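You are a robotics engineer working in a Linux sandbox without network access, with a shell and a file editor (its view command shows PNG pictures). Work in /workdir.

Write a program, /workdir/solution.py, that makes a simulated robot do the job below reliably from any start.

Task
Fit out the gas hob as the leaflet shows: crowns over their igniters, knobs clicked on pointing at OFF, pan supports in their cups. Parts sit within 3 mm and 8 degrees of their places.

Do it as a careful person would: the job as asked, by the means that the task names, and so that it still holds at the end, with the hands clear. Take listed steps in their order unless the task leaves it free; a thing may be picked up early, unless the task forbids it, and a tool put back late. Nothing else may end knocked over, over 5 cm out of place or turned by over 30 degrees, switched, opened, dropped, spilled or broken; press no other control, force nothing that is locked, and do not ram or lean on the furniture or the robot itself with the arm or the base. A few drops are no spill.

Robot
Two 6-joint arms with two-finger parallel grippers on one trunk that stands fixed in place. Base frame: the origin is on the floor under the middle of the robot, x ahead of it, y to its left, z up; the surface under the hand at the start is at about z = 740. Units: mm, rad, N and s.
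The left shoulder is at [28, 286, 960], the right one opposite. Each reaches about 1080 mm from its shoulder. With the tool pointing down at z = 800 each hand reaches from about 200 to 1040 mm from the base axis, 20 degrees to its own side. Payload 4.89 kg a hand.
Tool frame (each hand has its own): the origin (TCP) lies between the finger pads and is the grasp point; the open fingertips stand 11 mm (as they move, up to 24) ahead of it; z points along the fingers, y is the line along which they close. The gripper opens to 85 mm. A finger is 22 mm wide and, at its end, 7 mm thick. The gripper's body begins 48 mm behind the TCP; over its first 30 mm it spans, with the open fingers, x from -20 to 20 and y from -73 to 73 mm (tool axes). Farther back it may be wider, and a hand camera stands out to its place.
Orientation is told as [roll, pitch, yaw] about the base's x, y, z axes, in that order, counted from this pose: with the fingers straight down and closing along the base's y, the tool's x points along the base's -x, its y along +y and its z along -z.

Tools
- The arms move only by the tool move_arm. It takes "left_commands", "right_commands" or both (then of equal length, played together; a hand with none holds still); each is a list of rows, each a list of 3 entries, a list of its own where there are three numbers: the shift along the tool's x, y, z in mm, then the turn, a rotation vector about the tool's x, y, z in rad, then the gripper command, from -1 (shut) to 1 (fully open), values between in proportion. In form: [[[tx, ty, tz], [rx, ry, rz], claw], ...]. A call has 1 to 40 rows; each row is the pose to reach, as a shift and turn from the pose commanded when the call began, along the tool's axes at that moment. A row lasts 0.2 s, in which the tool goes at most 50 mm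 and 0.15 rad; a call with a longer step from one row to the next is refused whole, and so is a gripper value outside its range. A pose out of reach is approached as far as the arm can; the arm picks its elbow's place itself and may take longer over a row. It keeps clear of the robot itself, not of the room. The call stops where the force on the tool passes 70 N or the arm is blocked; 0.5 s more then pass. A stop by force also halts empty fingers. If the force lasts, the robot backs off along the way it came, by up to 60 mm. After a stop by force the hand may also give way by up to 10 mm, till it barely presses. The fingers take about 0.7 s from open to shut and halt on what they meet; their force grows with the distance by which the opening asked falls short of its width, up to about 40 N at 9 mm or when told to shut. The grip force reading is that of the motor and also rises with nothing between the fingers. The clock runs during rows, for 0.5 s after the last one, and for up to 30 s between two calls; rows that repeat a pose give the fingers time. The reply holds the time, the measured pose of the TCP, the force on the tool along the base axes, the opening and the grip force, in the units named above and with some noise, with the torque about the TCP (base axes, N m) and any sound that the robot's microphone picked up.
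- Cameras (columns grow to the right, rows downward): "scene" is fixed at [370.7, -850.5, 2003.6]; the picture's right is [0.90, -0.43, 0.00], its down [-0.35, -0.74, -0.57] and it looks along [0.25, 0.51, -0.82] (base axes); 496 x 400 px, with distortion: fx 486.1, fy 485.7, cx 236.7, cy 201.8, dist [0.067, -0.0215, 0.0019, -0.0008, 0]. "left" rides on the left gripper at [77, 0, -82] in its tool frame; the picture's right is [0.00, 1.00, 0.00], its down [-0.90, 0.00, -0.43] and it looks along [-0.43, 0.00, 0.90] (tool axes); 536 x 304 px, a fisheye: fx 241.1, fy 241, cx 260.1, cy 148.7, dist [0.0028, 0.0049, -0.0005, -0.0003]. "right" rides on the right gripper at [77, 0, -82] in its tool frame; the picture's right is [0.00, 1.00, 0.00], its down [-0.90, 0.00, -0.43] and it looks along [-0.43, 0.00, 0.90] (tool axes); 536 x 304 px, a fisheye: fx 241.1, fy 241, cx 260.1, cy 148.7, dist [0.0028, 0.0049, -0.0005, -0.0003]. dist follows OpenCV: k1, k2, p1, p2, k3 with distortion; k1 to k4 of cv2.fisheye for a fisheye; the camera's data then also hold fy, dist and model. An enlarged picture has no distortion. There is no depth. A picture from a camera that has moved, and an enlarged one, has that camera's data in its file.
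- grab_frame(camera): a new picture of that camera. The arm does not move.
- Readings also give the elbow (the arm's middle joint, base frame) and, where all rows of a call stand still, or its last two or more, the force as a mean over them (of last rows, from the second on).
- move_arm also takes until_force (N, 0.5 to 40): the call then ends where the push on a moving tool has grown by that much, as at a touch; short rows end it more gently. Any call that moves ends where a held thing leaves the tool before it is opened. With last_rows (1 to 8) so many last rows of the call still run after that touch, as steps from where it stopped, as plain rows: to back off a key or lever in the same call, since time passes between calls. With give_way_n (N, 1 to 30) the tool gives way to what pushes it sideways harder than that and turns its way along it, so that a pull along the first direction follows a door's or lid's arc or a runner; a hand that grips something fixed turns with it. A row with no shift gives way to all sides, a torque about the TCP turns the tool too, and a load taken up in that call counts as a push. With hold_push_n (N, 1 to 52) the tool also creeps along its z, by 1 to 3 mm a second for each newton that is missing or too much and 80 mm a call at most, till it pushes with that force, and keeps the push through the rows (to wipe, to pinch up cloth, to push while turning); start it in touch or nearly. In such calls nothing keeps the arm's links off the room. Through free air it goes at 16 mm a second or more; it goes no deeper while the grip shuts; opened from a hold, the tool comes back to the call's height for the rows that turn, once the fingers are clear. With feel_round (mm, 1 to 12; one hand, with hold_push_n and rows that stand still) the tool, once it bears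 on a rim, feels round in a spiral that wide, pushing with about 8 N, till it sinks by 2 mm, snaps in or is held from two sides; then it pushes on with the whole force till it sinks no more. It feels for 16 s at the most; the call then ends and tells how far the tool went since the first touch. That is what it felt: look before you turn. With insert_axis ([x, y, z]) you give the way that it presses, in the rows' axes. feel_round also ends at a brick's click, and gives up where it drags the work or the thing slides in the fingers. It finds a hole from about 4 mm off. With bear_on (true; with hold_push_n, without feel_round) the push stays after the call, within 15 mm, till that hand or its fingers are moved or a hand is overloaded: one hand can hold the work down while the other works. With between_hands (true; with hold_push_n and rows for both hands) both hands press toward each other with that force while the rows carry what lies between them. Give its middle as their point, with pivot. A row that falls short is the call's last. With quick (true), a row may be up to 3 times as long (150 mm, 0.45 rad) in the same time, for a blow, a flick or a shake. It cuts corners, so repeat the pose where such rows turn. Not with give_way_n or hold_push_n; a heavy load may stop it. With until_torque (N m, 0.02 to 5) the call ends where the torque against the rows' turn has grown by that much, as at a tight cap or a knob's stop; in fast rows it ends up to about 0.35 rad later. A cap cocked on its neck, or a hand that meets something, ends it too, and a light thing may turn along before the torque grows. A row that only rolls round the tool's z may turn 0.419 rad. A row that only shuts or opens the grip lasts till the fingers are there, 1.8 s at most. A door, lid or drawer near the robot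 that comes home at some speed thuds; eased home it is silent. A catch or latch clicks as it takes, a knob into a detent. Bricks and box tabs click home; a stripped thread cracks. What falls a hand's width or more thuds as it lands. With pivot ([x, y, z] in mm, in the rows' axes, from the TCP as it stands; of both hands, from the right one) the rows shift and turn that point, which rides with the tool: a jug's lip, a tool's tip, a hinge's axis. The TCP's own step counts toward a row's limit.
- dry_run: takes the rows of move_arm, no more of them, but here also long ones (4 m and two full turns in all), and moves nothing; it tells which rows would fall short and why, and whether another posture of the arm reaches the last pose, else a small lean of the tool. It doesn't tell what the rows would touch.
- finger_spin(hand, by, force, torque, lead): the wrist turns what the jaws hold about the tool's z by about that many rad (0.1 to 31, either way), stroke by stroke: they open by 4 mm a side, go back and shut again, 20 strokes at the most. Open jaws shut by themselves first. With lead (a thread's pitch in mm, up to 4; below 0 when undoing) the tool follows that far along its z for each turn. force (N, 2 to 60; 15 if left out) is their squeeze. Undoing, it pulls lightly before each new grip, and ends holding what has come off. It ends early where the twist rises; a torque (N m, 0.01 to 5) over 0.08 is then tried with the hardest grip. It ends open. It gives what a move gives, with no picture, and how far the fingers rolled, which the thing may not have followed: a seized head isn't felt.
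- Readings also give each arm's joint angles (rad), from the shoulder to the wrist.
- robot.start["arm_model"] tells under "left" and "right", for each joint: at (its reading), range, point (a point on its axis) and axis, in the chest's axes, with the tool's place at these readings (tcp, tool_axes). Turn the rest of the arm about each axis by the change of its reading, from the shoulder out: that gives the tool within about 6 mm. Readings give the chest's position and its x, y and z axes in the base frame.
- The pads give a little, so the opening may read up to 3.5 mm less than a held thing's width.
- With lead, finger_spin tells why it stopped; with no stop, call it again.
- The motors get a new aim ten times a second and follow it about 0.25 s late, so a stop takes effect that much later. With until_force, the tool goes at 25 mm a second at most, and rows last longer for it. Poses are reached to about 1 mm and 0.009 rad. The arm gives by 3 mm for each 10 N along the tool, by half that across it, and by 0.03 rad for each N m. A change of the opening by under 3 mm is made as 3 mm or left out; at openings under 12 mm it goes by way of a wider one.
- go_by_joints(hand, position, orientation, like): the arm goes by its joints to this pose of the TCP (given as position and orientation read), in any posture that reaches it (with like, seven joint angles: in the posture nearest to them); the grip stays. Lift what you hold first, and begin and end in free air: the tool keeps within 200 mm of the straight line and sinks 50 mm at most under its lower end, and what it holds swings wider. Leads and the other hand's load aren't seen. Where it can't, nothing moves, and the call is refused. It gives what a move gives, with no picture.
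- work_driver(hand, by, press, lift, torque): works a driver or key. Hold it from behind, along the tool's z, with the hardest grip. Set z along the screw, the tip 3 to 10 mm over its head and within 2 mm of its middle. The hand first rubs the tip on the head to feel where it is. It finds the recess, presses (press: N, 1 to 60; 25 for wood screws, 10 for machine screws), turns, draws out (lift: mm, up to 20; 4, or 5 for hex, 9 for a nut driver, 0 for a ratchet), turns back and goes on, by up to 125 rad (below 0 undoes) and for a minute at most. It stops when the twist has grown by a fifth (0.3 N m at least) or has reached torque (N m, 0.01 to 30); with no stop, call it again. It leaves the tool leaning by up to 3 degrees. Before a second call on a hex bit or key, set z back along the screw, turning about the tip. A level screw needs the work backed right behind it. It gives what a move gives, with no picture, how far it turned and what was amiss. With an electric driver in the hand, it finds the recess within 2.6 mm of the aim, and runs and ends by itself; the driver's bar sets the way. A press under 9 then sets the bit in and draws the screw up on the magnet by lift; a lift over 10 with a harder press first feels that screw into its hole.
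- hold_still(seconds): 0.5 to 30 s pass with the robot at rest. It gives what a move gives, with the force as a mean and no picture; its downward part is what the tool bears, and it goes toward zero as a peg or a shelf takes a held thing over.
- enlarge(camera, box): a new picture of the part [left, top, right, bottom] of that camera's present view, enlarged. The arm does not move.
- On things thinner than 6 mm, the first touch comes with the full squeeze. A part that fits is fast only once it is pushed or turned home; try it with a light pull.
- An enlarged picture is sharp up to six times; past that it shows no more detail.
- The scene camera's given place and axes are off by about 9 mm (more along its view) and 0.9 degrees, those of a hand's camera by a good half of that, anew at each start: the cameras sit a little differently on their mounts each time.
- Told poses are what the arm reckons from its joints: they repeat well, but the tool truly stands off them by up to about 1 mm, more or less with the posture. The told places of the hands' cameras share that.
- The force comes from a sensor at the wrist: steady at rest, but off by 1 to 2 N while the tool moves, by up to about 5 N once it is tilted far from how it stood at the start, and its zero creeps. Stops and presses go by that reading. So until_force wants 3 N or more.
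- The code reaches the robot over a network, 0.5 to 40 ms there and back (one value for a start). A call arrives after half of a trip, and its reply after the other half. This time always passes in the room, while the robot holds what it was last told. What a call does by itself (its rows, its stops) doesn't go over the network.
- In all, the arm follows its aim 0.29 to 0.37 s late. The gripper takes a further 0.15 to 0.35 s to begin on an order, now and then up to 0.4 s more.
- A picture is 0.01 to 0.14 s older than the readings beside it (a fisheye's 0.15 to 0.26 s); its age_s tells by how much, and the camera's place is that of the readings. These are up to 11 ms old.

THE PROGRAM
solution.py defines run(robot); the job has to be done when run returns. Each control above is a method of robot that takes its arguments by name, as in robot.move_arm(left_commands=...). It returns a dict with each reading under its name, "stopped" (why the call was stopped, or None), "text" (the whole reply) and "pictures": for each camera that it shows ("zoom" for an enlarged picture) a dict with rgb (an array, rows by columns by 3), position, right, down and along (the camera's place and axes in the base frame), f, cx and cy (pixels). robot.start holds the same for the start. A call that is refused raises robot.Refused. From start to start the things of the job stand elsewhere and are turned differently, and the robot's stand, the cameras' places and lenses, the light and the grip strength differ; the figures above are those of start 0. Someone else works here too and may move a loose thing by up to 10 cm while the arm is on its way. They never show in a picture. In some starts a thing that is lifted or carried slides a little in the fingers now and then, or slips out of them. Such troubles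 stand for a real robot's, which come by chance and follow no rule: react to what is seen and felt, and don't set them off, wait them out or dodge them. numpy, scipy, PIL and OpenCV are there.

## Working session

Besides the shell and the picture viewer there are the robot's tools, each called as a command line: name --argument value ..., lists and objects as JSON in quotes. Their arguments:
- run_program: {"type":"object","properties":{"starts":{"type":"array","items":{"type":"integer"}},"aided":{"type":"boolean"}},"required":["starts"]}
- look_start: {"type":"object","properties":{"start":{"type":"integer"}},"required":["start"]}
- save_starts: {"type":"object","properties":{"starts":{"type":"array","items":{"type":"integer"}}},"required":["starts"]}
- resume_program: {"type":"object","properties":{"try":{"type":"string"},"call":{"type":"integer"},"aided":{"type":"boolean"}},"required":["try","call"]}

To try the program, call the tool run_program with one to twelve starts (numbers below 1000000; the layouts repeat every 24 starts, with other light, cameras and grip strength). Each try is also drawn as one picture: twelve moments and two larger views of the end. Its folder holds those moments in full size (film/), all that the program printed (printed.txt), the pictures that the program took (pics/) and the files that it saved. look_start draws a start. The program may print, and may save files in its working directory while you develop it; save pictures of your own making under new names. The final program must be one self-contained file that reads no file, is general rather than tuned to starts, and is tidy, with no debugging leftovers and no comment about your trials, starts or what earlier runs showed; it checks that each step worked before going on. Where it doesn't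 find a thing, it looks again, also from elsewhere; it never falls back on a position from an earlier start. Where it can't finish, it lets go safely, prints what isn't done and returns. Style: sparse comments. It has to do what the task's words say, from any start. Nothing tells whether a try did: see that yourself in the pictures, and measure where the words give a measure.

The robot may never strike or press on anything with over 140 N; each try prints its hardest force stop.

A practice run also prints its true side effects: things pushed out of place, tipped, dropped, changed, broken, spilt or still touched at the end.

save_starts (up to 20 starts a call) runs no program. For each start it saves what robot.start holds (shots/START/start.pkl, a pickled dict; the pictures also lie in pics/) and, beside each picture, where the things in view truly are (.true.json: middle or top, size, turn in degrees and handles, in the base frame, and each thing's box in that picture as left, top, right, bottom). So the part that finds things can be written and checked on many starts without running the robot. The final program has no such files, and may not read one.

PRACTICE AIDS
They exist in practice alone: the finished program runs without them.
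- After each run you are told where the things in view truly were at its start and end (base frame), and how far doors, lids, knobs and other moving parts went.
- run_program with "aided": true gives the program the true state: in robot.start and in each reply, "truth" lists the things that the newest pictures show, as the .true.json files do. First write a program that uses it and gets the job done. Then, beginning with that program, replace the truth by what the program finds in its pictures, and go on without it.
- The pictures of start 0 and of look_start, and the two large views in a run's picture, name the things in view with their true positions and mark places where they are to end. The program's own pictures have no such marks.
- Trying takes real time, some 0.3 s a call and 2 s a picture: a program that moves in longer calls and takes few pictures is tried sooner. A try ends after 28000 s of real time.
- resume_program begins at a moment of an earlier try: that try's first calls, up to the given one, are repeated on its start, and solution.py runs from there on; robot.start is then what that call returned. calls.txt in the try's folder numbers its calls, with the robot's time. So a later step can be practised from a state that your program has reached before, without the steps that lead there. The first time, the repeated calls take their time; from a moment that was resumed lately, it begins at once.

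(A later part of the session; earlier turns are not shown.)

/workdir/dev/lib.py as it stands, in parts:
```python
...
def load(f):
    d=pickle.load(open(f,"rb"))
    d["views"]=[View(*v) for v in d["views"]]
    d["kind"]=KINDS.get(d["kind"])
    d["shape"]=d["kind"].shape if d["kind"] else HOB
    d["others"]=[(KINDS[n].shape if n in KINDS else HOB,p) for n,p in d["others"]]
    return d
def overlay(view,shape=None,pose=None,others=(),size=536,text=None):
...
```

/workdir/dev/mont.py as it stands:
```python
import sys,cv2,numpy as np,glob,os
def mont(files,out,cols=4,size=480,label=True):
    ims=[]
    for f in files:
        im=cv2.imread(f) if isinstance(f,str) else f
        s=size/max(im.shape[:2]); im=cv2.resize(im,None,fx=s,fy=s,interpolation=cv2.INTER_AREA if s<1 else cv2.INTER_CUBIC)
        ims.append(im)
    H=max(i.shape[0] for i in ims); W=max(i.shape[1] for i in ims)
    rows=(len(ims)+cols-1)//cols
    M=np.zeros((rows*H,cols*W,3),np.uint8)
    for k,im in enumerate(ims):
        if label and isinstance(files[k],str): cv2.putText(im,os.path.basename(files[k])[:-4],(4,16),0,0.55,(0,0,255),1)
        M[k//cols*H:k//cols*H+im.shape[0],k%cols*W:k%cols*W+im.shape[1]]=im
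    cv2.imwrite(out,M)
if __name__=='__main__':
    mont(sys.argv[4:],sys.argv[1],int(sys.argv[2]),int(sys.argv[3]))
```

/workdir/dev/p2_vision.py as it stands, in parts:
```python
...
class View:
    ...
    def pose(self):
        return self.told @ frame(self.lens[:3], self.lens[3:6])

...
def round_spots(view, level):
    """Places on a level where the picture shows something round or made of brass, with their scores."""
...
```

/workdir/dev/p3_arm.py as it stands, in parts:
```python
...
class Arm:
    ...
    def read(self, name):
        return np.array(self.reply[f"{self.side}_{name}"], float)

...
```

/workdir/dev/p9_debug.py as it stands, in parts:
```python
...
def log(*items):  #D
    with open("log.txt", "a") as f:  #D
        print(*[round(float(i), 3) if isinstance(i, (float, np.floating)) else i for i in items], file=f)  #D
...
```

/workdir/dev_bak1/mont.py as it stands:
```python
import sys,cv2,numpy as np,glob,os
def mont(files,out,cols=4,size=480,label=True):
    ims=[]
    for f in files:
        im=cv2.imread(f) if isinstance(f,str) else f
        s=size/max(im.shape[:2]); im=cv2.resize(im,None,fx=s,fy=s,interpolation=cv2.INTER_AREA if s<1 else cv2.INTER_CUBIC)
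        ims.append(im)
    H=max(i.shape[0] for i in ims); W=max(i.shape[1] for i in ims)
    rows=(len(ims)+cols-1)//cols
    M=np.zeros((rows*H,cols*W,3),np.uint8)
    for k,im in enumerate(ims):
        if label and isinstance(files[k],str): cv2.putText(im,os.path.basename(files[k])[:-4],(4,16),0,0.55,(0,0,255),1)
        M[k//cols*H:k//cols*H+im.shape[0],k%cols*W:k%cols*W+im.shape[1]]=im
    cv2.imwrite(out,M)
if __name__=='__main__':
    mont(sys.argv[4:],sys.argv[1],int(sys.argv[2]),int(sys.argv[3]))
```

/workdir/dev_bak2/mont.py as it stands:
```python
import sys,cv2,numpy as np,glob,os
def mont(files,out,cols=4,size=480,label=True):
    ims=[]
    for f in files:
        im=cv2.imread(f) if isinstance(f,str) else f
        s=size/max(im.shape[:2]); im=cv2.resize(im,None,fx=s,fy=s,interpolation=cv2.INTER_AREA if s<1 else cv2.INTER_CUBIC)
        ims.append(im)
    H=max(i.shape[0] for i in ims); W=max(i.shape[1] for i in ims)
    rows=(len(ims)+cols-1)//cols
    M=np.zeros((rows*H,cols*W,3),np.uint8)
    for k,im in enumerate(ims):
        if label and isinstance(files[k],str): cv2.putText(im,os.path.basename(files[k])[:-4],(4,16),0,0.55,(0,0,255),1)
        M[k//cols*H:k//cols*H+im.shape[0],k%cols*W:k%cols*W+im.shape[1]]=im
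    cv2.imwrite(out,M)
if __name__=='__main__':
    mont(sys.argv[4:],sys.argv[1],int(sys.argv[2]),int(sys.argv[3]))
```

run_program --starts '[6,10,12,13,14,18]' --aided true

```text
start 6: the program ran to its end; ended at 1368 s after 673 calls; force stops 0; side effects: none; picture: runs/025_start6/film.png
truly, at the start (base frame, mm): small burner crown middle [790.0, -170.0, 750.0], turned 83.0 degrees; small burner cap middle [865.0, -197.0, 747.0], turned 162.0 degrees; medium burner crown middle [758.0, -302.0, 750.0], turned -95.0 degrees; medium burner cap middle [1044.0, -304.0, 747.0], turned -61.0 degrees; large burner crown middle [736.0, -435.0, 750.0], turned -174.0 degrees; large burner cap middle [890.0, -318.0, 747.0], turned -162.0 degrees; knob bezel middle [975.0, -449.0, 744.0], turned -97.0 degrees; knob bezel middle [952.0, -207.0, 744.0], turned -122.0 degrees; knob bezel middle [914.0, -474.0, 744.0], turned 10.0 degrees; long pan support middle [625.0, 553.0, 763.0], turned -155.0 degrees; square pan support middle [567.0, -290.0, 763.0], turned -98.0 degrees; hob knob middle [961.0, 453.0, 754.0], turned 116.0 degrees; hob knob middle [891.0, 515.0, 754.0], turned -180.0 degrees; hob knob middle [1025.0, 546.0, 754.0], turned 6.0 degrees
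truly, at the end (base frame, mm): small burner crown middle [669.0, 223.0, 793.0], turned -91.0 degrees; small burner cap middle [676.0, 222.0, 803.0], turned -34.0 degrees; medium burner crown middle [845.0, 222.0, 793.0], turned -91.0 degrees; medium burner cap middle [853.0, 221.0, 803.0], turned -27.0 degrees; large burner crown middle [785.0, 6.0, 793.0], turned -90.0 degrees; large burner cap middle [792.0, 6.0, 803.0], turned -142.0 degrees; knob bezel middle [540.0, 190.0, 786.0], turned -108.0 degrees; knob bezel middle [540.0, 115.0, 786.0], turned -90.0 degrees; knob bezel middle [540.0, 39.0, 786.0], turned 50.0 degrees; long pan support middle [764.0, 222.0, 805.0], turned 90.0 degrees; square pan support middle [792.0, 7.0, 805.0], turned 0.0 degrees; hob knob middle [540.0, 40.0, 808.0], turned -90.0 degrees; hob knob middle [540.0, 190.0, 808.0], turned -90.0 degrees; hob knob middle [540.0, 115.0, 808.0], turned -90.0 degrees
The hob is fitted out.

start 10: the program ran to its end; ended at 1434 s after 696 calls; force stops 0; side effects: none; picture: runs/025_start10/film.png
truly, at the start (base frame, mm): small burner crown middle [792.0, -340.0, 750.0], turned -67.0 degrees; small burner cap middle [549.0, -543.0, 747.0], turned -177.0 degrees; medium burner crown middle [748.0, -441.0, 750.0], turned -176.0 degrees; medium burner cap middle [963.0, -372.0, 747.0], turned -2.0 degrees; large burner crown middle [798.0, -563.0, 750.0], turned -50.0 degrees; large burner cap middle [968.0, -568.0, 747.0], turned -69.0 degrees; knob bezel middle [1078.0, -388.0, 744.0], turned 144.0 degrees; knob bezel middle [978.0, -474.0, 744.0], turned -41.0 degrees; knob bezel middle [870.0, -346.0, 744.0], turned 94.0 degrees; long pan support middle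 [640.0, 328.0, 763.0], turned -93.0 degrees; square pan support middle [595.0, -407.0, 763.0], turned -92.0 degrees; hob knob middle [888.0, 262.0, 754.0], turned -74.0 degrees; hob knob middle [1046.0, 300.0, 754.0], turned 90.0 degrees; hob knob middle [908.0, 416.0, 754.0], turned -110.0 degrees
truly, at the end (base frame, mm): small burner crown middle [669.0, 73.0, 793.0], turned -90.0 degrees; small burner cap middle [675.0, 74.0, 803.0], turned -56.0 degrees; medium burner crown middle [844.0, 73.0, 793.0], turned -91.0 degrees; medium burner cap middle [851.0, 72.0, 803.0], turned 27.0 degrees; large burner crown middle [785.0, -144.0, 793.0], turned -90.0 degrees; large burner cap middle [792.0, -144.0, 803.0], turned 1.0 degrees; knob bezel middle [540.0, -35.0, 786.0], turned -1.0 degrees; knob bezel middle [540.0, -111.0, 786.0], turned 41.0 degrees; knob bezel middle [540.0, 40.0, 786.0], turned 124.0 degrees; long pan support middle [765.0, 73.0, 805.0], turned -90.0 degrees; square pan support middle [792.0, -143.0, 805.0], turned -90.0 degrees; hob knob middle [540.0, 40.0, 808.0], turned -90.0 degrees; hob knob middle [540.0, -110.0, 808.0], turned -90.0 degrees; hob knob middle [540.0, -35.0, 808.0], turned -90.0 degrees
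The hob is fitted out.

start 12: the program ran to its end; ended at 2628 s after 1153 calls; force stops 2, the hardest at 70 N; side effects: none; picture: runs/025_start12/film.png
truly, at the start (base frame, mm): small burner crown middle [607.0, 113.0, 750.0], turned 152.0 degrees; small burner cap middle [683.0, 80.0, 747.0], turned -67.0 degrees; medium burner crown middle [597.0, 12.0, 750.0], turned 94.0 degrees; medium burner cap middle [698.0, 3.0, 747.0], turned -85.0 degrees; large burner crown middle [525.0, -116.0, 750.0], turned 23.0 degrees; large burner cap middle [814.0, 64.0, 747.0], turned -117.0 degrees; knob bezel middle [976.0, 93.0, 744.0], turned 50.0 degrees; knob bezel middle [672.0, -99.0, 744.0], turned -150.0 degrees; knob bezel middle [857.0, -81.0, 744.0], turned -105.0 degrees; long pan support middle [507.0, 792.0, 763.0], turned -90.0 degrees; square pan support middle [411.0, 61.0, 763.0], turned -87.0 degrees; hob knob middle [805.0, 738.0, 754.0], turned 46.0 degrees; hob knob middle [854.0, 798.0, 754.0], turned -83.0 degrees; hob knob middle [718.0, 949.0, 754.0], turned -71.0 degrees
truly, at the end (base frame, mm): small burner crown middle [519.0, 524.0, 793.0], turned -90.0 degrees; small burner cap middle [526.0, 524.0, 803.0], turned -17.0 degrees; medium burner crown middle [694.0, 523.0, 793.0], turned -90.0 degrees; medium burner cap middle [702.0, 524.0, 803.0], turned -35.0 degrees; large burner crown middle [634.0, 306.0, 793.0], turned -91.0 degrees; large burner cap middle [641.0, 305.0, 803.0], turned 144.0 degrees; knob bezel middle [390.0, 340.0, 786.0], turned 150.0 degrees; knob bezel middle [390.0, 490.0, 786.0], turned -90.0 degrees; knob bezel middle [390.0, 415.0, 786.0], turned -49.0 degrees; long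 pan support middle [507.0, 792.0, 763.0], turned -90.0 degrees; square pan support middle [642.0, 308.0, 805.0], turned -90.0 degrees; hob knob middle [356.0, 387.0, 799.0], turned 161.0 degrees; hob knob middle [390.0, 340.0, 808.0], turned -90.0 degrees; hob knob middle [390.0, 490.0, 808.0], turned -90.0 degrees
Not fitted: small cap, middle knob, long support.

start 13: the program ran to its end; ended at 3190 s after 1312 calls; force stops 1, the hardest at 70 N; side effects: none; picture: runs/025_start13/film.png
truly, at the start (base frame, mm): small burner crown middle [700.0, -296.0, 750.0], turned 37.0 degrees; small burner cap middle [720.0, -393.0, 747.0], turned 77.0 degrees; medium burner crown middle [804.0, -368.0, 750.0], turned -118.0 degrees; medium burner cap middle [917.0, -532.0, 747.0], turned -60.0 degrees; large burner crown middle [787.0, -549.0, 750.0], turned -59.0 degrees; large burner cap middle [1098.0, -221.0, 747.0], turned -87.0 degrees; knob bezel middle [951.0, -297.0, 744.0], turned 84.0 degrees; knob bezel middle [871.0, -278.0, 744.0], turned -36.0 degrees; knob bezel middle [1071.0, -340.0, 744.0], turned 65.0 degrees; long pan support middle [705.0, 413.0, 763.0], turned 96.0 degrees; square pan support middle [558.0, -366.0, 763.0], turned 178.0 degrees; hob knob middle [971.0, 281.0, 754.0], turned 51.0 degrees; hob knob middle [976.0, 390.0, 754.0], turned 68.0 degrees; hob knob middle [976.0, 481.0, 754.0], turned 179.0 degrees
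truly, at the end (base frame, mm): small burner crown middle [670.0, 123.0, 793.0], turned -90.0 degrees; small burner cap middle [677.0, 123.0, 803.0], turned 57.0 degrees; medium burner crown middle [871.0, 88.0, 797.0], turned -81.0 degrees; medium burner cap middle [917.0, -532.0, 747.0], turned -60.0 degrees; large burner crown middle [785.0, -93.0, 793.0], turned -89.0 degrees; large burner cap middle [792.0, -94.0, 803.0], turned -79.0 degrees; knob bezel middle [540.0, 90.0, 786.0], turned -59.0 degrees; knob bezel middle [540.0, -60.0, 786.0], turned 169.0 degrees; knob bezel middle [540.0, 15.0, 786.0], turned -98.0 degrees; long pan support middle [705.0, 413.0, 763.0], turned 96.0 degrees; square pan support middle [792.0, -94.0, 805.0], turned 180.0 degrees; hob knob middle [540.0, 90.0, 808.0], turned -90.0 degrees; hob knob middle [540.0, -60.0, 808.0], turned -90.0 degrees; hob knob middle [540.0, 15.0, 808.0], turned -90.0 degrees
Not fitted: medium crown, medium cap, long support.

start 14: the program ran to its end; ended at 1583 s after 731 calls; force stops 0; side effects: none; picture: runs/025_start14/film.png
truly, at the start (base frame, mm): small burner crown middle [704.0, -322.0, 750.0], turned 28.0 degrees; small burner cap middle [803.0, -317.0, 747.0], turned 162.0 degrees; medium burner crown middle [719.0, -420.0, 750.0], turned -103.0 degrees; medium burner cap middle [822.0, -428.0, 747.0], turned -77.0 degrees; large burner crown middle [592.0, -605.0, 750.0], turned -49.0 degrees; large burner cap middle [814.0, -557.0, 747.0], turned 14.0 degrees; knob bezel middle [902.0, -401.0, 744.0], turned 161.0 degrees; knob bezel middle [991.0, -387.0, 744.0], turned 122.0 degrees; knob bezel middle [901.0, -482.0, 744.0], turned -125.0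 degrees; long pan support middle [653.0, 357.0, 763.0], turned -93.0 degrees; square pan support middle [563.0, -433.0, 763.0], turned -88.0 degrees; hob knob middle [981.0, 306.0, 754.0], turned 152.0 degrees; hob knob middle [1003.0, 235.0, 754.0], turned 81.0 degrees; hob knob middle [923.0, 401.0, 754.0], turned -96.0 degrees
truly, at the end (base frame, mm): small burner crown middle [671.0, 73.0, 793.0], turned -90.0 degrees; small burner cap middle [677.0, 73.0, 803.0], turned -148.0 degrees; medium burner crown middle [845.0, 73.0, 793.0], turned -91.0 degrees; medium burner cap middle [852.0, 72.0, 803.0], turned -38.0 degrees; large burner crown middle [785.0, -143.0, 793.0], turned -90.0 degrees; large burner cap middle [792.0, -143.0, 803.0], turned -3.0 degrees; knob bezel middle [703.0, -186.0, 786.0], turned -164.0 degrees; knob bezel middle [540.0, -35.0, 786.0], turned -67.0 degrees; knob bezel middle [540.0, 40.0, 786.0], turned -86.0 degrees; long pan support middle [764.0, 73.0, 805.0], turned -90.0 degrees; square pan support middle [793.0, -143.0, 805.0], turned -90.0 degrees; hob knob middle [540.0, -35.0, 808.0], turned -90.0 degrees; hob knob middle [1003.0, 235.0, 754.0], turned 81.0 degrees; hob knob middle [540.0, 40.0, 808.0], turned -90.0 degrees
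Not fitted: right bezel, right knob.

start 18: the program ran to its end; ended at 1687 s after 719 calls; force stops 0; side effects: none; picture: runs/025_start18/film.png
truly, at the start (base frame, mm): small burner crown middle [750.0, -375.0, 750.0], turned -144.0 degrees; small burner cap middle [850.0, -375.0, 747.0], turned 55.0 degrees; medium burner crown middle [750.0, -464.0, 750.0], turned -107.0 degrees; medium burner cap middle [966.0, -389.0, 747.0], turned 69.0 degrees; large burner crown middle [632.0, -645.0, 750.0], turned -82.0 degrees; large burner cap middle [822.0, -591.0, 747.0], turned -178.0 degrees; knob bezel middle [1044.0, -577.0, 744.0], turned -4.0 degrees; knob bezel middle [858.0, -459.0, 744.0], turned -42.0 degrees; knob bezel middle [975.0, -555.0, 744.0], turned -134.0 degrees; long pan support middle [653.0, 319.0, 763.0], turned -90.0 degrees; square pan support middle [557.0, -483.0, 763.0], turned -87.0 degrees; hob knob middle [877.0, 213.0, 754.0], turned -28.0 degrees; hob knob middle [958.0, 427.0, 754.0], turned -117.0 degrees; hob knob middle [767.0, 454.0, 754.0], turned 28.0 degrees
truly, at the end (base frame, mm): small burner crown middle [669.0, 23.0, 793.0], turned -91.0 degrees; small burner cap middle [675.0, 22.0, 803.0], turned -152.0 degrees; medium burner crown middle [844.0, 23.0, 793.0], turned -90.0 degrees; medium burner cap middle [852.0, 23.0, 803.0], turned 49.0 degrees; large burner crown middle [785.0, -194.0, 793.0], turned -90.0 degrees; large burner cap middle [792.0, -193.0, 803.0], turned -128.0 degrees; knob bezel middle [540.0, -160.0, 786.0], turned -159.0 degrees; knob bezel middle [540.0, -10.0, 786.0], turned -1.0 degrees; knob bezel middle [540.0, -85.0, 786.0], turned -95.0 degrees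; long pan support middle [765.0, 23.0, 805.0], turned -90.0 degrees; square pan support middle [792.0, -193.0, 805.0], turned -90.0 degrees; hob knob middle [179.0, -28.0, 60.0], turned -136.0 degrees; hob knob middle [540.0, -85.0, 808.0], turned -90.0 degrees; hob knob middle [540.0, -10.0, 808.0], turned -90.0 degrees
Not fitted: right knob.
```

```bash
cd /workdir; cat > dev/ev.sh <<'E'
#!/bin/bash
for d in /workdir/runs/$1*; do echo "#### $(basename $d)"; grep -E "^(== (up|top)|====|TROUBLE|CRASH|.*Trouble:|.*Error)" $d/log.txt | grep -v "on purpose" | sed 's/the arm was stopped on its way//; s/; the commanded pose is now the measured one//' | cut -c1-140; done
E
chmod +x dev/ev.sh; dev/ev.sh 025
```

```text
#### 025_start10
==== drop medium crown [-0.68  0.17 12.73]
==== drop small cap [ 0.26  0.63 -1.94]
==== drop middle bezel [23.89 -9.44 24.66]
TROUBLE the bezel does not go into its place t 700.3 [542.9 -28.7 853.1] 40.6 
TROUBLE the bezel does not sit right t 796.1 [542.5 -35.5 844.1] 52.3 
TROUBLE the bezel does not sit right t 860.1 [540.8 -34.7 845.8] 53.4 
TROUBLE  (stopped in row 6 (left hand): the held thing left the tool) t 962.1 [560.3 -91.4 871.6] 0.0 
TROUBLE the bezel is not where it should be t 974.9 [578.5 -69.5 844.7] 52.6 
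==== drop right knob [ 0.1   0.06 -0.2 ]
==== drop square support [0.46 0.43 0.16]
#### 025_start12
==== drop large crown [  1.25 -72.2   -0.74]
==== drop large cap [0.56 0.28 0.21]
==== drop middle bezel [ 0.92  1.03 10.63]
TROUBLE the bezel does not go into its place t 727.9 [398.5 418.5 848.8] 40.5 
TROUBLE the bezel does not go into its place t 877.5 [392.1 421.2 849.8] 40.5 
TROUBLE the bezel does not go into its place t 1041.5 [390.5 414.7 850.5] 40.7 
TROUBLE the bezel does not go into its place t 1200.4 [388.6 417.4 851.2] 40.7 
TROUBLE the bezel does not go into its place t 1354.8 [390.9 414.2 850.2] 40.7 
TROUBLE the bezel does not go into its place t 1525.8 [387.  414.7 850.1] 40.7 
TROUBLE the bezel does not go into its place t 1702.5 [396.5 411.8 848.8] 40.7 
TROUBLE the bezel does not go into its place t 1852.8 [396.  414.2 850.2] 40.5 
TROUBLE the bezel does not go into its place t 2025.8 [390.7 413.4 850.4] 40.7 
==== drop right knob [-0.81  0.41 -1.37]
TROUBLE no knob was found t 2490.8 [843.9 837.5 990.8] 85.1 
==== drop square support [ -8.48 -14.59  24.91]
#### 025_start13
==== drop medium crown [  3.96 -15.16  -0.92]
TROUBLE no medium crown was found t 686.9 [ 685.4 -531.2  996.3] 85.2 
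==== drop large cap [13.64 -3.75 -0.09]
TROUBLE lifting was stopped (stopped in row 4 (right hand): the held thing left the tool) t 794.8 [ 848.1 -129.5  840.8] 26.9 
==== drop left bezel [ 0.64  0.04 12.78]
TROUBLE the bezel does not go into its place t 1054.1 [540.   86.5 850.1] 40.3 
TROUBLE the bezel does not go into its place t 1238.0 [539.4  90.8 849.3] 40.3 
TROUBLE the bezel does not go into its place t 1415.3 [538.5  89.3 849.5] 41.3 
TROUBLE the bezel does not sit right t 1599.2 [539.6  89.6 846.8] 53.3 
TROUBLE the bezel does not go into its place t 1757.2 [538.5  91.8 849.8] 40.8 
TROUBLE the bezel is not between the fingers t 1809.1 [ 638.8 -145.1  806.1] 0.0 
TROUBLE the bezel does not sit right t 1963.1 [549.3  98.2 846.7] 53.3 
TROUBLE the bezel does not go into its place t 2135.9 [534.2  90.1 847.7] 42.0 
TROUBLE the bezel does not go into its place t 2285.6 [541.3  91.1 850. ] 41.5 
==== drop middle knob [ 29.58 -16.09  -0.81]
TROUBLE no medium crown was found t 2992.7 [ 685.  -531.3  995.8] 85.2 
#### 025_start14
==== drop medium crown [-1.63  0.19  0.43]
==== drop large cap [ 23.99 -85.38  -0.21]
==== drop middle bezel [117.75 -62.89  24.99]
TROUBLE lifting was stopped (stopped in row 4 (right hand): the held thing left the tool) t 531.6 [ 989.9 -386.6  803.3] 0.0 
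TROUBLE the bezel is not where it should be t 696.6 [659.2 -98.3 844.1] 53.3 
TROUBLE no bezel was found t 981.8 [881.1 506.3 995.7] 85.1 
TROUBLE no bezel was found t 1379.1 [881.1 506.2 995.5] 85.1 
==== drop long support [-6.08 39.28  0.1 ]
#### 025_start18
==== drop medium crown [ 1.09  0.02 11.95]
==== drop small cap [-0.16  0.14  0.09]
==== drop right bezel [18.48 -4.65 25.  ]
==== drop middle knob [-0.27  0.51 -0.51]
TROUBLE no knob was found t 1121.3 [ 985.4 -525.8  991.8] 85.2 
TROUBLE no knob was found t 1516.2 [ 985.6 -526.4  991.7] 85.2 
==== drop long support [-0.18 -0.4  -0.49]
#### 025_start6
==== drop large crown [  5.23 -31.38  -0.28]
==== drop small cap [ 22.82 -29.48   0.32]
TROUBLE lifting was stopped (stopped in row 4 (right hand): the held thing left the tool) t 546.5 [ 914.  -474.1  801.6] 23.6 
TROUBLE the bezel is not where it should be t 555.1 [ 950.5 -206.9  805.2] 52.8 
==== drop left bezel [-0.5   0.39 11.73]
TROUBLE  (stopped in row 16 (right hand): the held thing left the tool) t 960.1 [ 774.6 -159.8  868.5] 12.4  thud
==== drop middle knob [126.5   51.08  -0.39]
==== drop square support [-10.17 -24.69  24.29]
```

```bash
cd /workdir; awk '/==== drop medium crown/{f=1} f{print; n++} n>40{exit}' runs/025_start13/log.txt | cut -c1-130; echo .....; awk '/TROUBLE the bezel is not where it should be t 696/{f=1} f{print; n++} n>14{exit}' runs/025_start14/log.txt | cut -c1-130; grep -B14 "TROUBLE the bezel is not where it should be t 696" runs/025_start14/log.txt | cut -c1-130;  echo .....; awk '/==== drop right knob/{f=1} f{print; n++} n>10{exit}' runs/025_start12/log.txt | cut -c1-130; grep -n -B3 -A3 "inspect small cap" runs/025_start12/log.txt | cut -c1-130; grep -i "70 N\|force" runs/025_start12/calls.txt | grep -vi until | head
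```

```text
==== drop medium crown [  3.96 -15.16  -0.92]
TROUBLE dropped on purpose t 213.9 [852.8 105.6 854.2] 0.0 
   #027 survey
   fit medium crown 0.0 0.0 0.114
   fit medium crown 0.0 3.142 0.172
   fit medium crown 0.0 1.571 0.121
   #028 spot
spot [972.1  283.57] knob 0.866 [970.54 281.66 739.66 | 0.0 -0.0 141.5]
   fit medium crown 0.0 0.0 0.292
   fit medium crown 0.0 3.142 0.31
   fit medium crown 0.0 1.571 0.098
   fit medium crown 0.2 0.055 -0.729
   fit medium crown 0.2 3.07 0.116
   fit medium crown 0.2 1.66 -1.042
   #029 spot
spot [ 791.36 -102.67] medium crown 0.31 [786.85 -90.32 814.06 | -179.4 15.2 0.0]
   fit medium crown 0.0 0.0 0.558
   fit medium crown 0.0 3.142 0.422
   fit medium crown 0.0 1.571 -0.698
   fit medium crown 0.2 0.101 0.49
   fit medium crown 0.2 3.041 0.222
   fit medium crown 0.2 1.628 -0.839
   #030 spot
spot [881.36  87.83] medium crown 0.558 [879.18 88.94 782.06 | 0.0 -0.0 11.4]
   fit medium crown 0.0 0.0 0.198
   fit medium crown 0.0 3.142 0.394
   fit medium crown 0.0 1.571 0.117
   fit medium crown 0.2 0.136 -0.89
   fit medium crown 0.2 2.933 0.28
   fit medium crown 0.2 1.659 0.027
   #031 spot
spot [848.36 122.33] small cap 0.517 [850.30 123.04 782.06 | -0.0 -0.0 -180.0]
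   #032 survey
   fit medium crown 0.0 0.0 0.042
   fit medium crown 0.0 3.142 0.126
   fit medium crown 0.0 1.571 0.113
   #033 spot
spot [971.01 283.68] knob 0.837 [970.04 280.95 739.66 | 0.0 0.0 141.0]
   fit medium crown 0.0 0.0 0.059
   fit medium crown 0.0 3.142 0.128
   fit medium crown 0.0 1.571 -0.805
.....
TROUBLE the bezel is not where it should be t 696.6 [659.2 -98.3 844.1] 53.3 
   #093 survey
   fit bezel 0.0 0.0 0.142
   #094 spot
spot [677.36  80.56] small cap 1.098 [677.51 74.99 794.95 | -0.0 -0.0 180.0]
   fit bezel 0.0 0.0 0.011
   #095 spot
spot [ 797.36 -144.44] large cap 1.053 [792.98 -142.54 794.95 | -0.0 -0.0 180.0]
   #096 survey
   fit bezel 0.0 0.0 0.149
   #097 spot
spot [678.09  82.18] small cap 1.097 [677.05 74.59 794.95 | -0.0 -0.0 180.0]
   fit bezel 0.0 0.0 0.077
   #098 spot
spot [ 789.09 -142.82] large cap 1.136 [792.72 -142.61 794.95 | 0.0 0.0 -180.0]
   #087 survey
   #088 survey
   fit bezel 0.0 0.0 0.168
   #089 spot
spot [997.94 234.73] knob 1.015 [1003.50 237.25 739.42 | -0.0 0.0 171.1]
   fit bezel 0.0 0.0 0.143
   #090 spot
spot [854.7   71.99] medium cap 1.042 [852.45 72.97 793.82 | 0.0 0.0 -180.0]
   fit bezel 0.0 0.0 0.873
   #091 spot
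spot [659.7  -97.51] bezel 0.873 [659.65 -98.27 781.82 | -0.0 -0.0 -180.0]
== right bezel right True [659.65 -98.27] [-0.   -0.   -0.05] [ 0.    0.   -0.19] t 670.4
   #092 sight
sight bezel [0.00 -0.00 0.00 | -0.0 -0.0 -0.0] 0.004
TROUBLE the bezel is not where it should be t 696.6 [659.2 -98.3 844.1] 53.3 
.....
==== drop right knob [-0.81  0.41 -1.37]
TROUBLE dropped on purpose t 2133.7 [388.4 341.5 868. ] 0.0 
== right knob left True [854.07 797.63] [ 0.   -0.   -0.48] [ 0.    0.   -0.17] t 2138.3
   #116 sight
sight knob [-0.06 1.00 0.16 | 0.0 -0.0 -0.2] 0.981
shut 12.0 12 48.3 [-0.9 -0.6  1. ]
   #117 held
held [0.37 -0.30 0.45 | 0.1 0.5 -0.1] 0.992 12.0
target [0.07 0.28 0.01 | -0.0 0.0 -0.0] 0.0
trim [ 0.07 -0.42 16.41] [-0.7 -0.9 -0.2]
down [ 0.17 -0.52  7.21] [-0.8 -1.6  0. ]
670-   #119 sight
671-sight medium cap [-1.23 -1.34 -0.24 | 0.1 0.0 -0.0] 0.963
672-seated? [-1.23 -1.34 -0.24 | 0.1 0.0 -0.0]
673:inspect small cap left
674-   #120 sight
675-sight small cap [-0.10 -2.26 -0.39 | 0.0 0.2 0.0] 0.955
676-seated? [-0.10 -2.26 -0.39 | 0.0 0.2 0.0]
--
1021-   #187 sight
1022-sight medium cap [-1.24 -1.13 0.14 | 0.2 0.1 0.0] 0.95
1023-seated? [-1.24 -1.13 0.14 | 0.2 0.1 0.0]
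1024:inspect small cap left
1025-   #188 sight
1026-sight small cap [0.12 -2.45 -0.25 | 0.1 0.3 -0.0] 0.955
1027-seated? [0.12 -2.45 -0.25 | 0.1 0.3 -0.0]
```

```bash
cd /workdir; ls runs/025_start14/k09[34]* ; python3 - <<'E'
exec(open("/workdir/dev/lib.py").read())
ims=[]
for f in ["025_start13/k030_spot","025_start13/k027_survey","025_start14/k093_survey","025_start14/k096_survey"]:
    d=load(f"/workdir/runs/{f}.pkl"); v=d["views"][0]
    ims.append(overlay(v,d["shape"],d["pose"],(),600,f))
mont(ims,"/workdir/v/a.png",2,600)
for f in ["025_start14/k093_survey","025_start14/k096_survey"]:
    v=load(f"/workdir/runs/{f}.pkl")["views"][0]
    print(v.pose[:3,3],[(round(x),round(y),round(s,2)) for x,y,s in round_spots(v,792)])
E
grep -c . runs/025_start12/calls.txt; grep -n -i "stop" runs/025_start12/calls.txt | grep -v "touch\|until" | cut -c1-220 | head -8; grep -n "passes\|70" runs/025_start12/log.txt | grep press | head -5
```

```text
runs/025_start14/k093_survey.pkl
runs/025_start14/k094_spot.pkl
[ 656.462 -100.84  1093.033] [(678, 81, np.float64(0.83)), (798, -144, np.float64(0.58)), (538, 34, np.float64(0.53)), (627, -446, np.float64(0.43)), (859, 76, np.float64(0.39)), (547, -42, np.float64(0.36)), (618, -375, np.float64(0.35)), (637, -318, np.float64(0.3)), (705, -182, np.float64(0.3))]
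[ 684.604 -113.805 1092.091] [(678, 83, np.float64(0.82)), (791, -144, np.float64(0.41)), (446, -72, np.float64(0.37)), (459, -118, np.float64(0.36)), (609, -375, np.float64(0.34)), (540, -360, np.float64(0.34)), (633, -441, np.float64(0.32)), (548, -40, np.float64(0.31))]
1153
```

View /workdir/v/a.png

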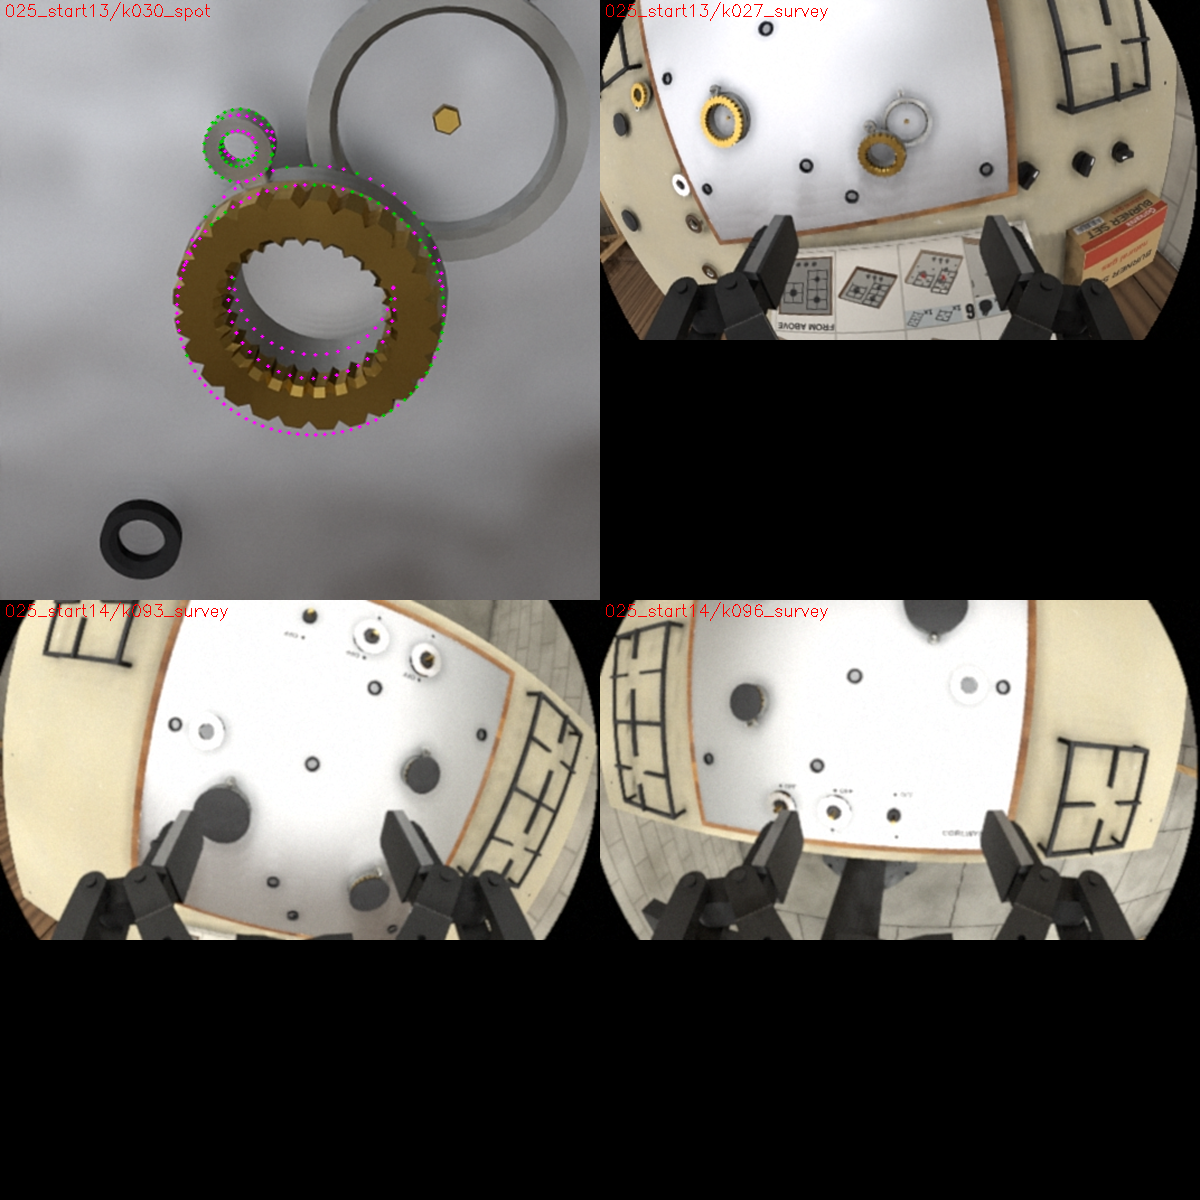

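```bash
cd /workdir; sed -n 400,404p runs/025_start12/calls.txt | cut -c1-250; cat runs/025_start12/printed.txt | head; grep -h "^press" runs/025_start1[23]/log.txt | sed 's/.*\]//' | sort | uniq -c; grep -n -B6 -A2 "TROUBLE the bezel does not go into its place t 727" runs/025_start12/log.txt | cut -c1-140;  grep -h "^press" runs/025_start1[23]/log.txt | python3 -c "
import sys,re
L=[l for l in sys.stdin]
def f(l): return max(abs(float(x)) for x in re.findall(r'-?\d+\.?\d*',l[l.index('['):l.index(']')]))
for l in sorted(L,key=f)[-14:]: print(l[:130].rstrip())"
```

```text
400 852.9 s move_arm
401 853.0 s enlarge
402 854.0 s move_arm
403 855.6 s move_arm
404 856.5 s move_arm
Not fitted: small cap, middle knob, long support.
      6    or is held from two sides; the commanded pose is now the measured one
    132   None
      3   s are from after the stop); the commanded pose is now the measured one
      4   snap  or is held from two sides; the commanded pose is now the measured one
      1   snap None
268-trim [-0.09  0.29 14.95] [-0.5  0.1  0.8]
269-down [ 0.51 -0.01  8.45] [ 0.8 -0.1  1.8] 2.751
270-press 7 {'give_way_n': 2} [-0.7 -0.2  7.7]  None
271-down [ 0.11 -0.41  8.35] [ 0.8 -0.2  1.5] 2.751
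272-press 14 {'feel_round': 3} [-2.5  0.4  8.9]  None
273-down [5.11 0.39 7.65] [0.3 0.5 0.5] 2.751
274:TROUBLE the bezel does not go into its place t 727.9 [398.5 418.5 848.8] 40.5 
275-set down [ 0.47 -0.33  3.09]
276-== middle bezel left True [489.66 305.46] [ 0.    0.   -0.05] [ 0.    0.   -0.06] t 743.5
press 14 {'feel_round': 3} [ 3.  -0.8  9.2]  None
press 14 {'feel_round': 3} [ 2.8 -1.2  9.2]  None
press 14 {'feel_round': 3} [ 1.1 -2.   9.4]  None
press 14 {'feel_round': 3} [-2.   1.6  9.4]  None
press 7 {'give_way_n': 2} [-1.9 -0.8  9.5]  None
press 14 {'feel_round': 3} [-2.6 -0.7  9.5]  None
press 14 {'feel_round': 3} [ 0.5 -2.4  9.7]  None
press 14 {'feel_round': 3} [-1.  -0.8 10.1]  None
press 14 {'feel_round': 3} [-2.  -2.2 10.1]  None
press 14 {'feel_round': 3} [-0.5  1.9 10.3]  None
press 14 {'feel_round': 3} [-1.8  1.8 10.3]  None
press 14 {'feel_round': 3} [-2.4 -1.4 11.2]  None
press 14 {'feel_round': 3} [-3.2 -1.5 11.3]  None
press 52 {'give_way_n': 3} [-0.7 -3.  52.5]  snap None
```

```bash
cd /workdir; grep -h -B4 -A5 "from after the stop" runs/025_start1[23]/log.txt | grep -v "^   #" | cut -c1-150; grep -l "from after the stop" runs/02[345]*/log.txt
```

```text
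trim [ 0.1   0.27 15.51] [-0.1  0.5  1.2]
down [-0.2   0.17  8.11] [-0.3  0.4  0.8] 0
press 7 {'give_way_n': 2} [-1.6  0.6  6.7]  None
down [-0.2   0.17  8.11] [-0.8  0.6  0.5] 0
press 14 {'feel_round': 3} [-0.6  0.1  1.7]  s are from after the stop); the commanded pose is now the measured one
down [0.9  3.47 7.31] [-0.6  0.1  1.7] 0
held [0.03 -0.01 0.83 | 0.3 0.2 -0.0] 0.966 40.5
target [0.13 0.01 -0.00 | 0.0 0.0 -0.0] 0.613
trim [ 0.32 -0.2  14.94] [-0.2  0.5  1.3]
--
trim [-0.12 -0.16 15.9 ] [ 0.  -0.4  0.2]
down [0.18 0.04 8.7 ] [-0.5 -0.1  1.2] 1.4
press 7 {'give_way_n': 2} [-1.4 -0.1  6.5]  None
down [-0.02  0.24  8.5 ] [-0.9  0.   0.9] 1.4
press 14 {'feel_round': 3} [-0.6 -0.8  3.4]  s are from after the stop); the commanded pose is now the measured one
down [ 1.58 -1.36  9.3 ] [-0.6 -0.8  3.4] 1.4
TROUBLE the bezel does not go into its place t 1354.8 [390.9 414.2 850.2] 40.7 
set down [-0.03 -0.5   1.76]
== middle bezel left True [489.66 305.46] [0.  0.  0.3] [0.   0.   2.21] t 1370.6
--
trim [ 0.55  0.19 14.82] [-0.2  0.3 -1.3]
down [0.55 0.39 7.82] [-0.1  0.5  0.2] 1.901
press 7 {'give_way_n': 2} [-1.9 -0.9  8.4]  None
down [0.65 0.39 7.82] [-0.4  0.1  2.6] 1.901
press 14 {'feel_round': 3} [-0.6  0.3 -0.2]  s are from after the stop); the commanded pose is now the measured one
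down [ 4.05 -1.21  8.12] [-0.6  0.3 -0.2] 1.901
held [-0.02 0.00 0.01 | -0.0 0.2 -0.0] 0.95 40.8
target [-0.28 0.24 -0.01 | 0.0 -0.0 -0.0] 0.821
trim [ 0.71 -0.25 14.55] [-0.9  0.5 -0.9]
runs/025_start12/log.txt
runs/025_start13/log.txt
```

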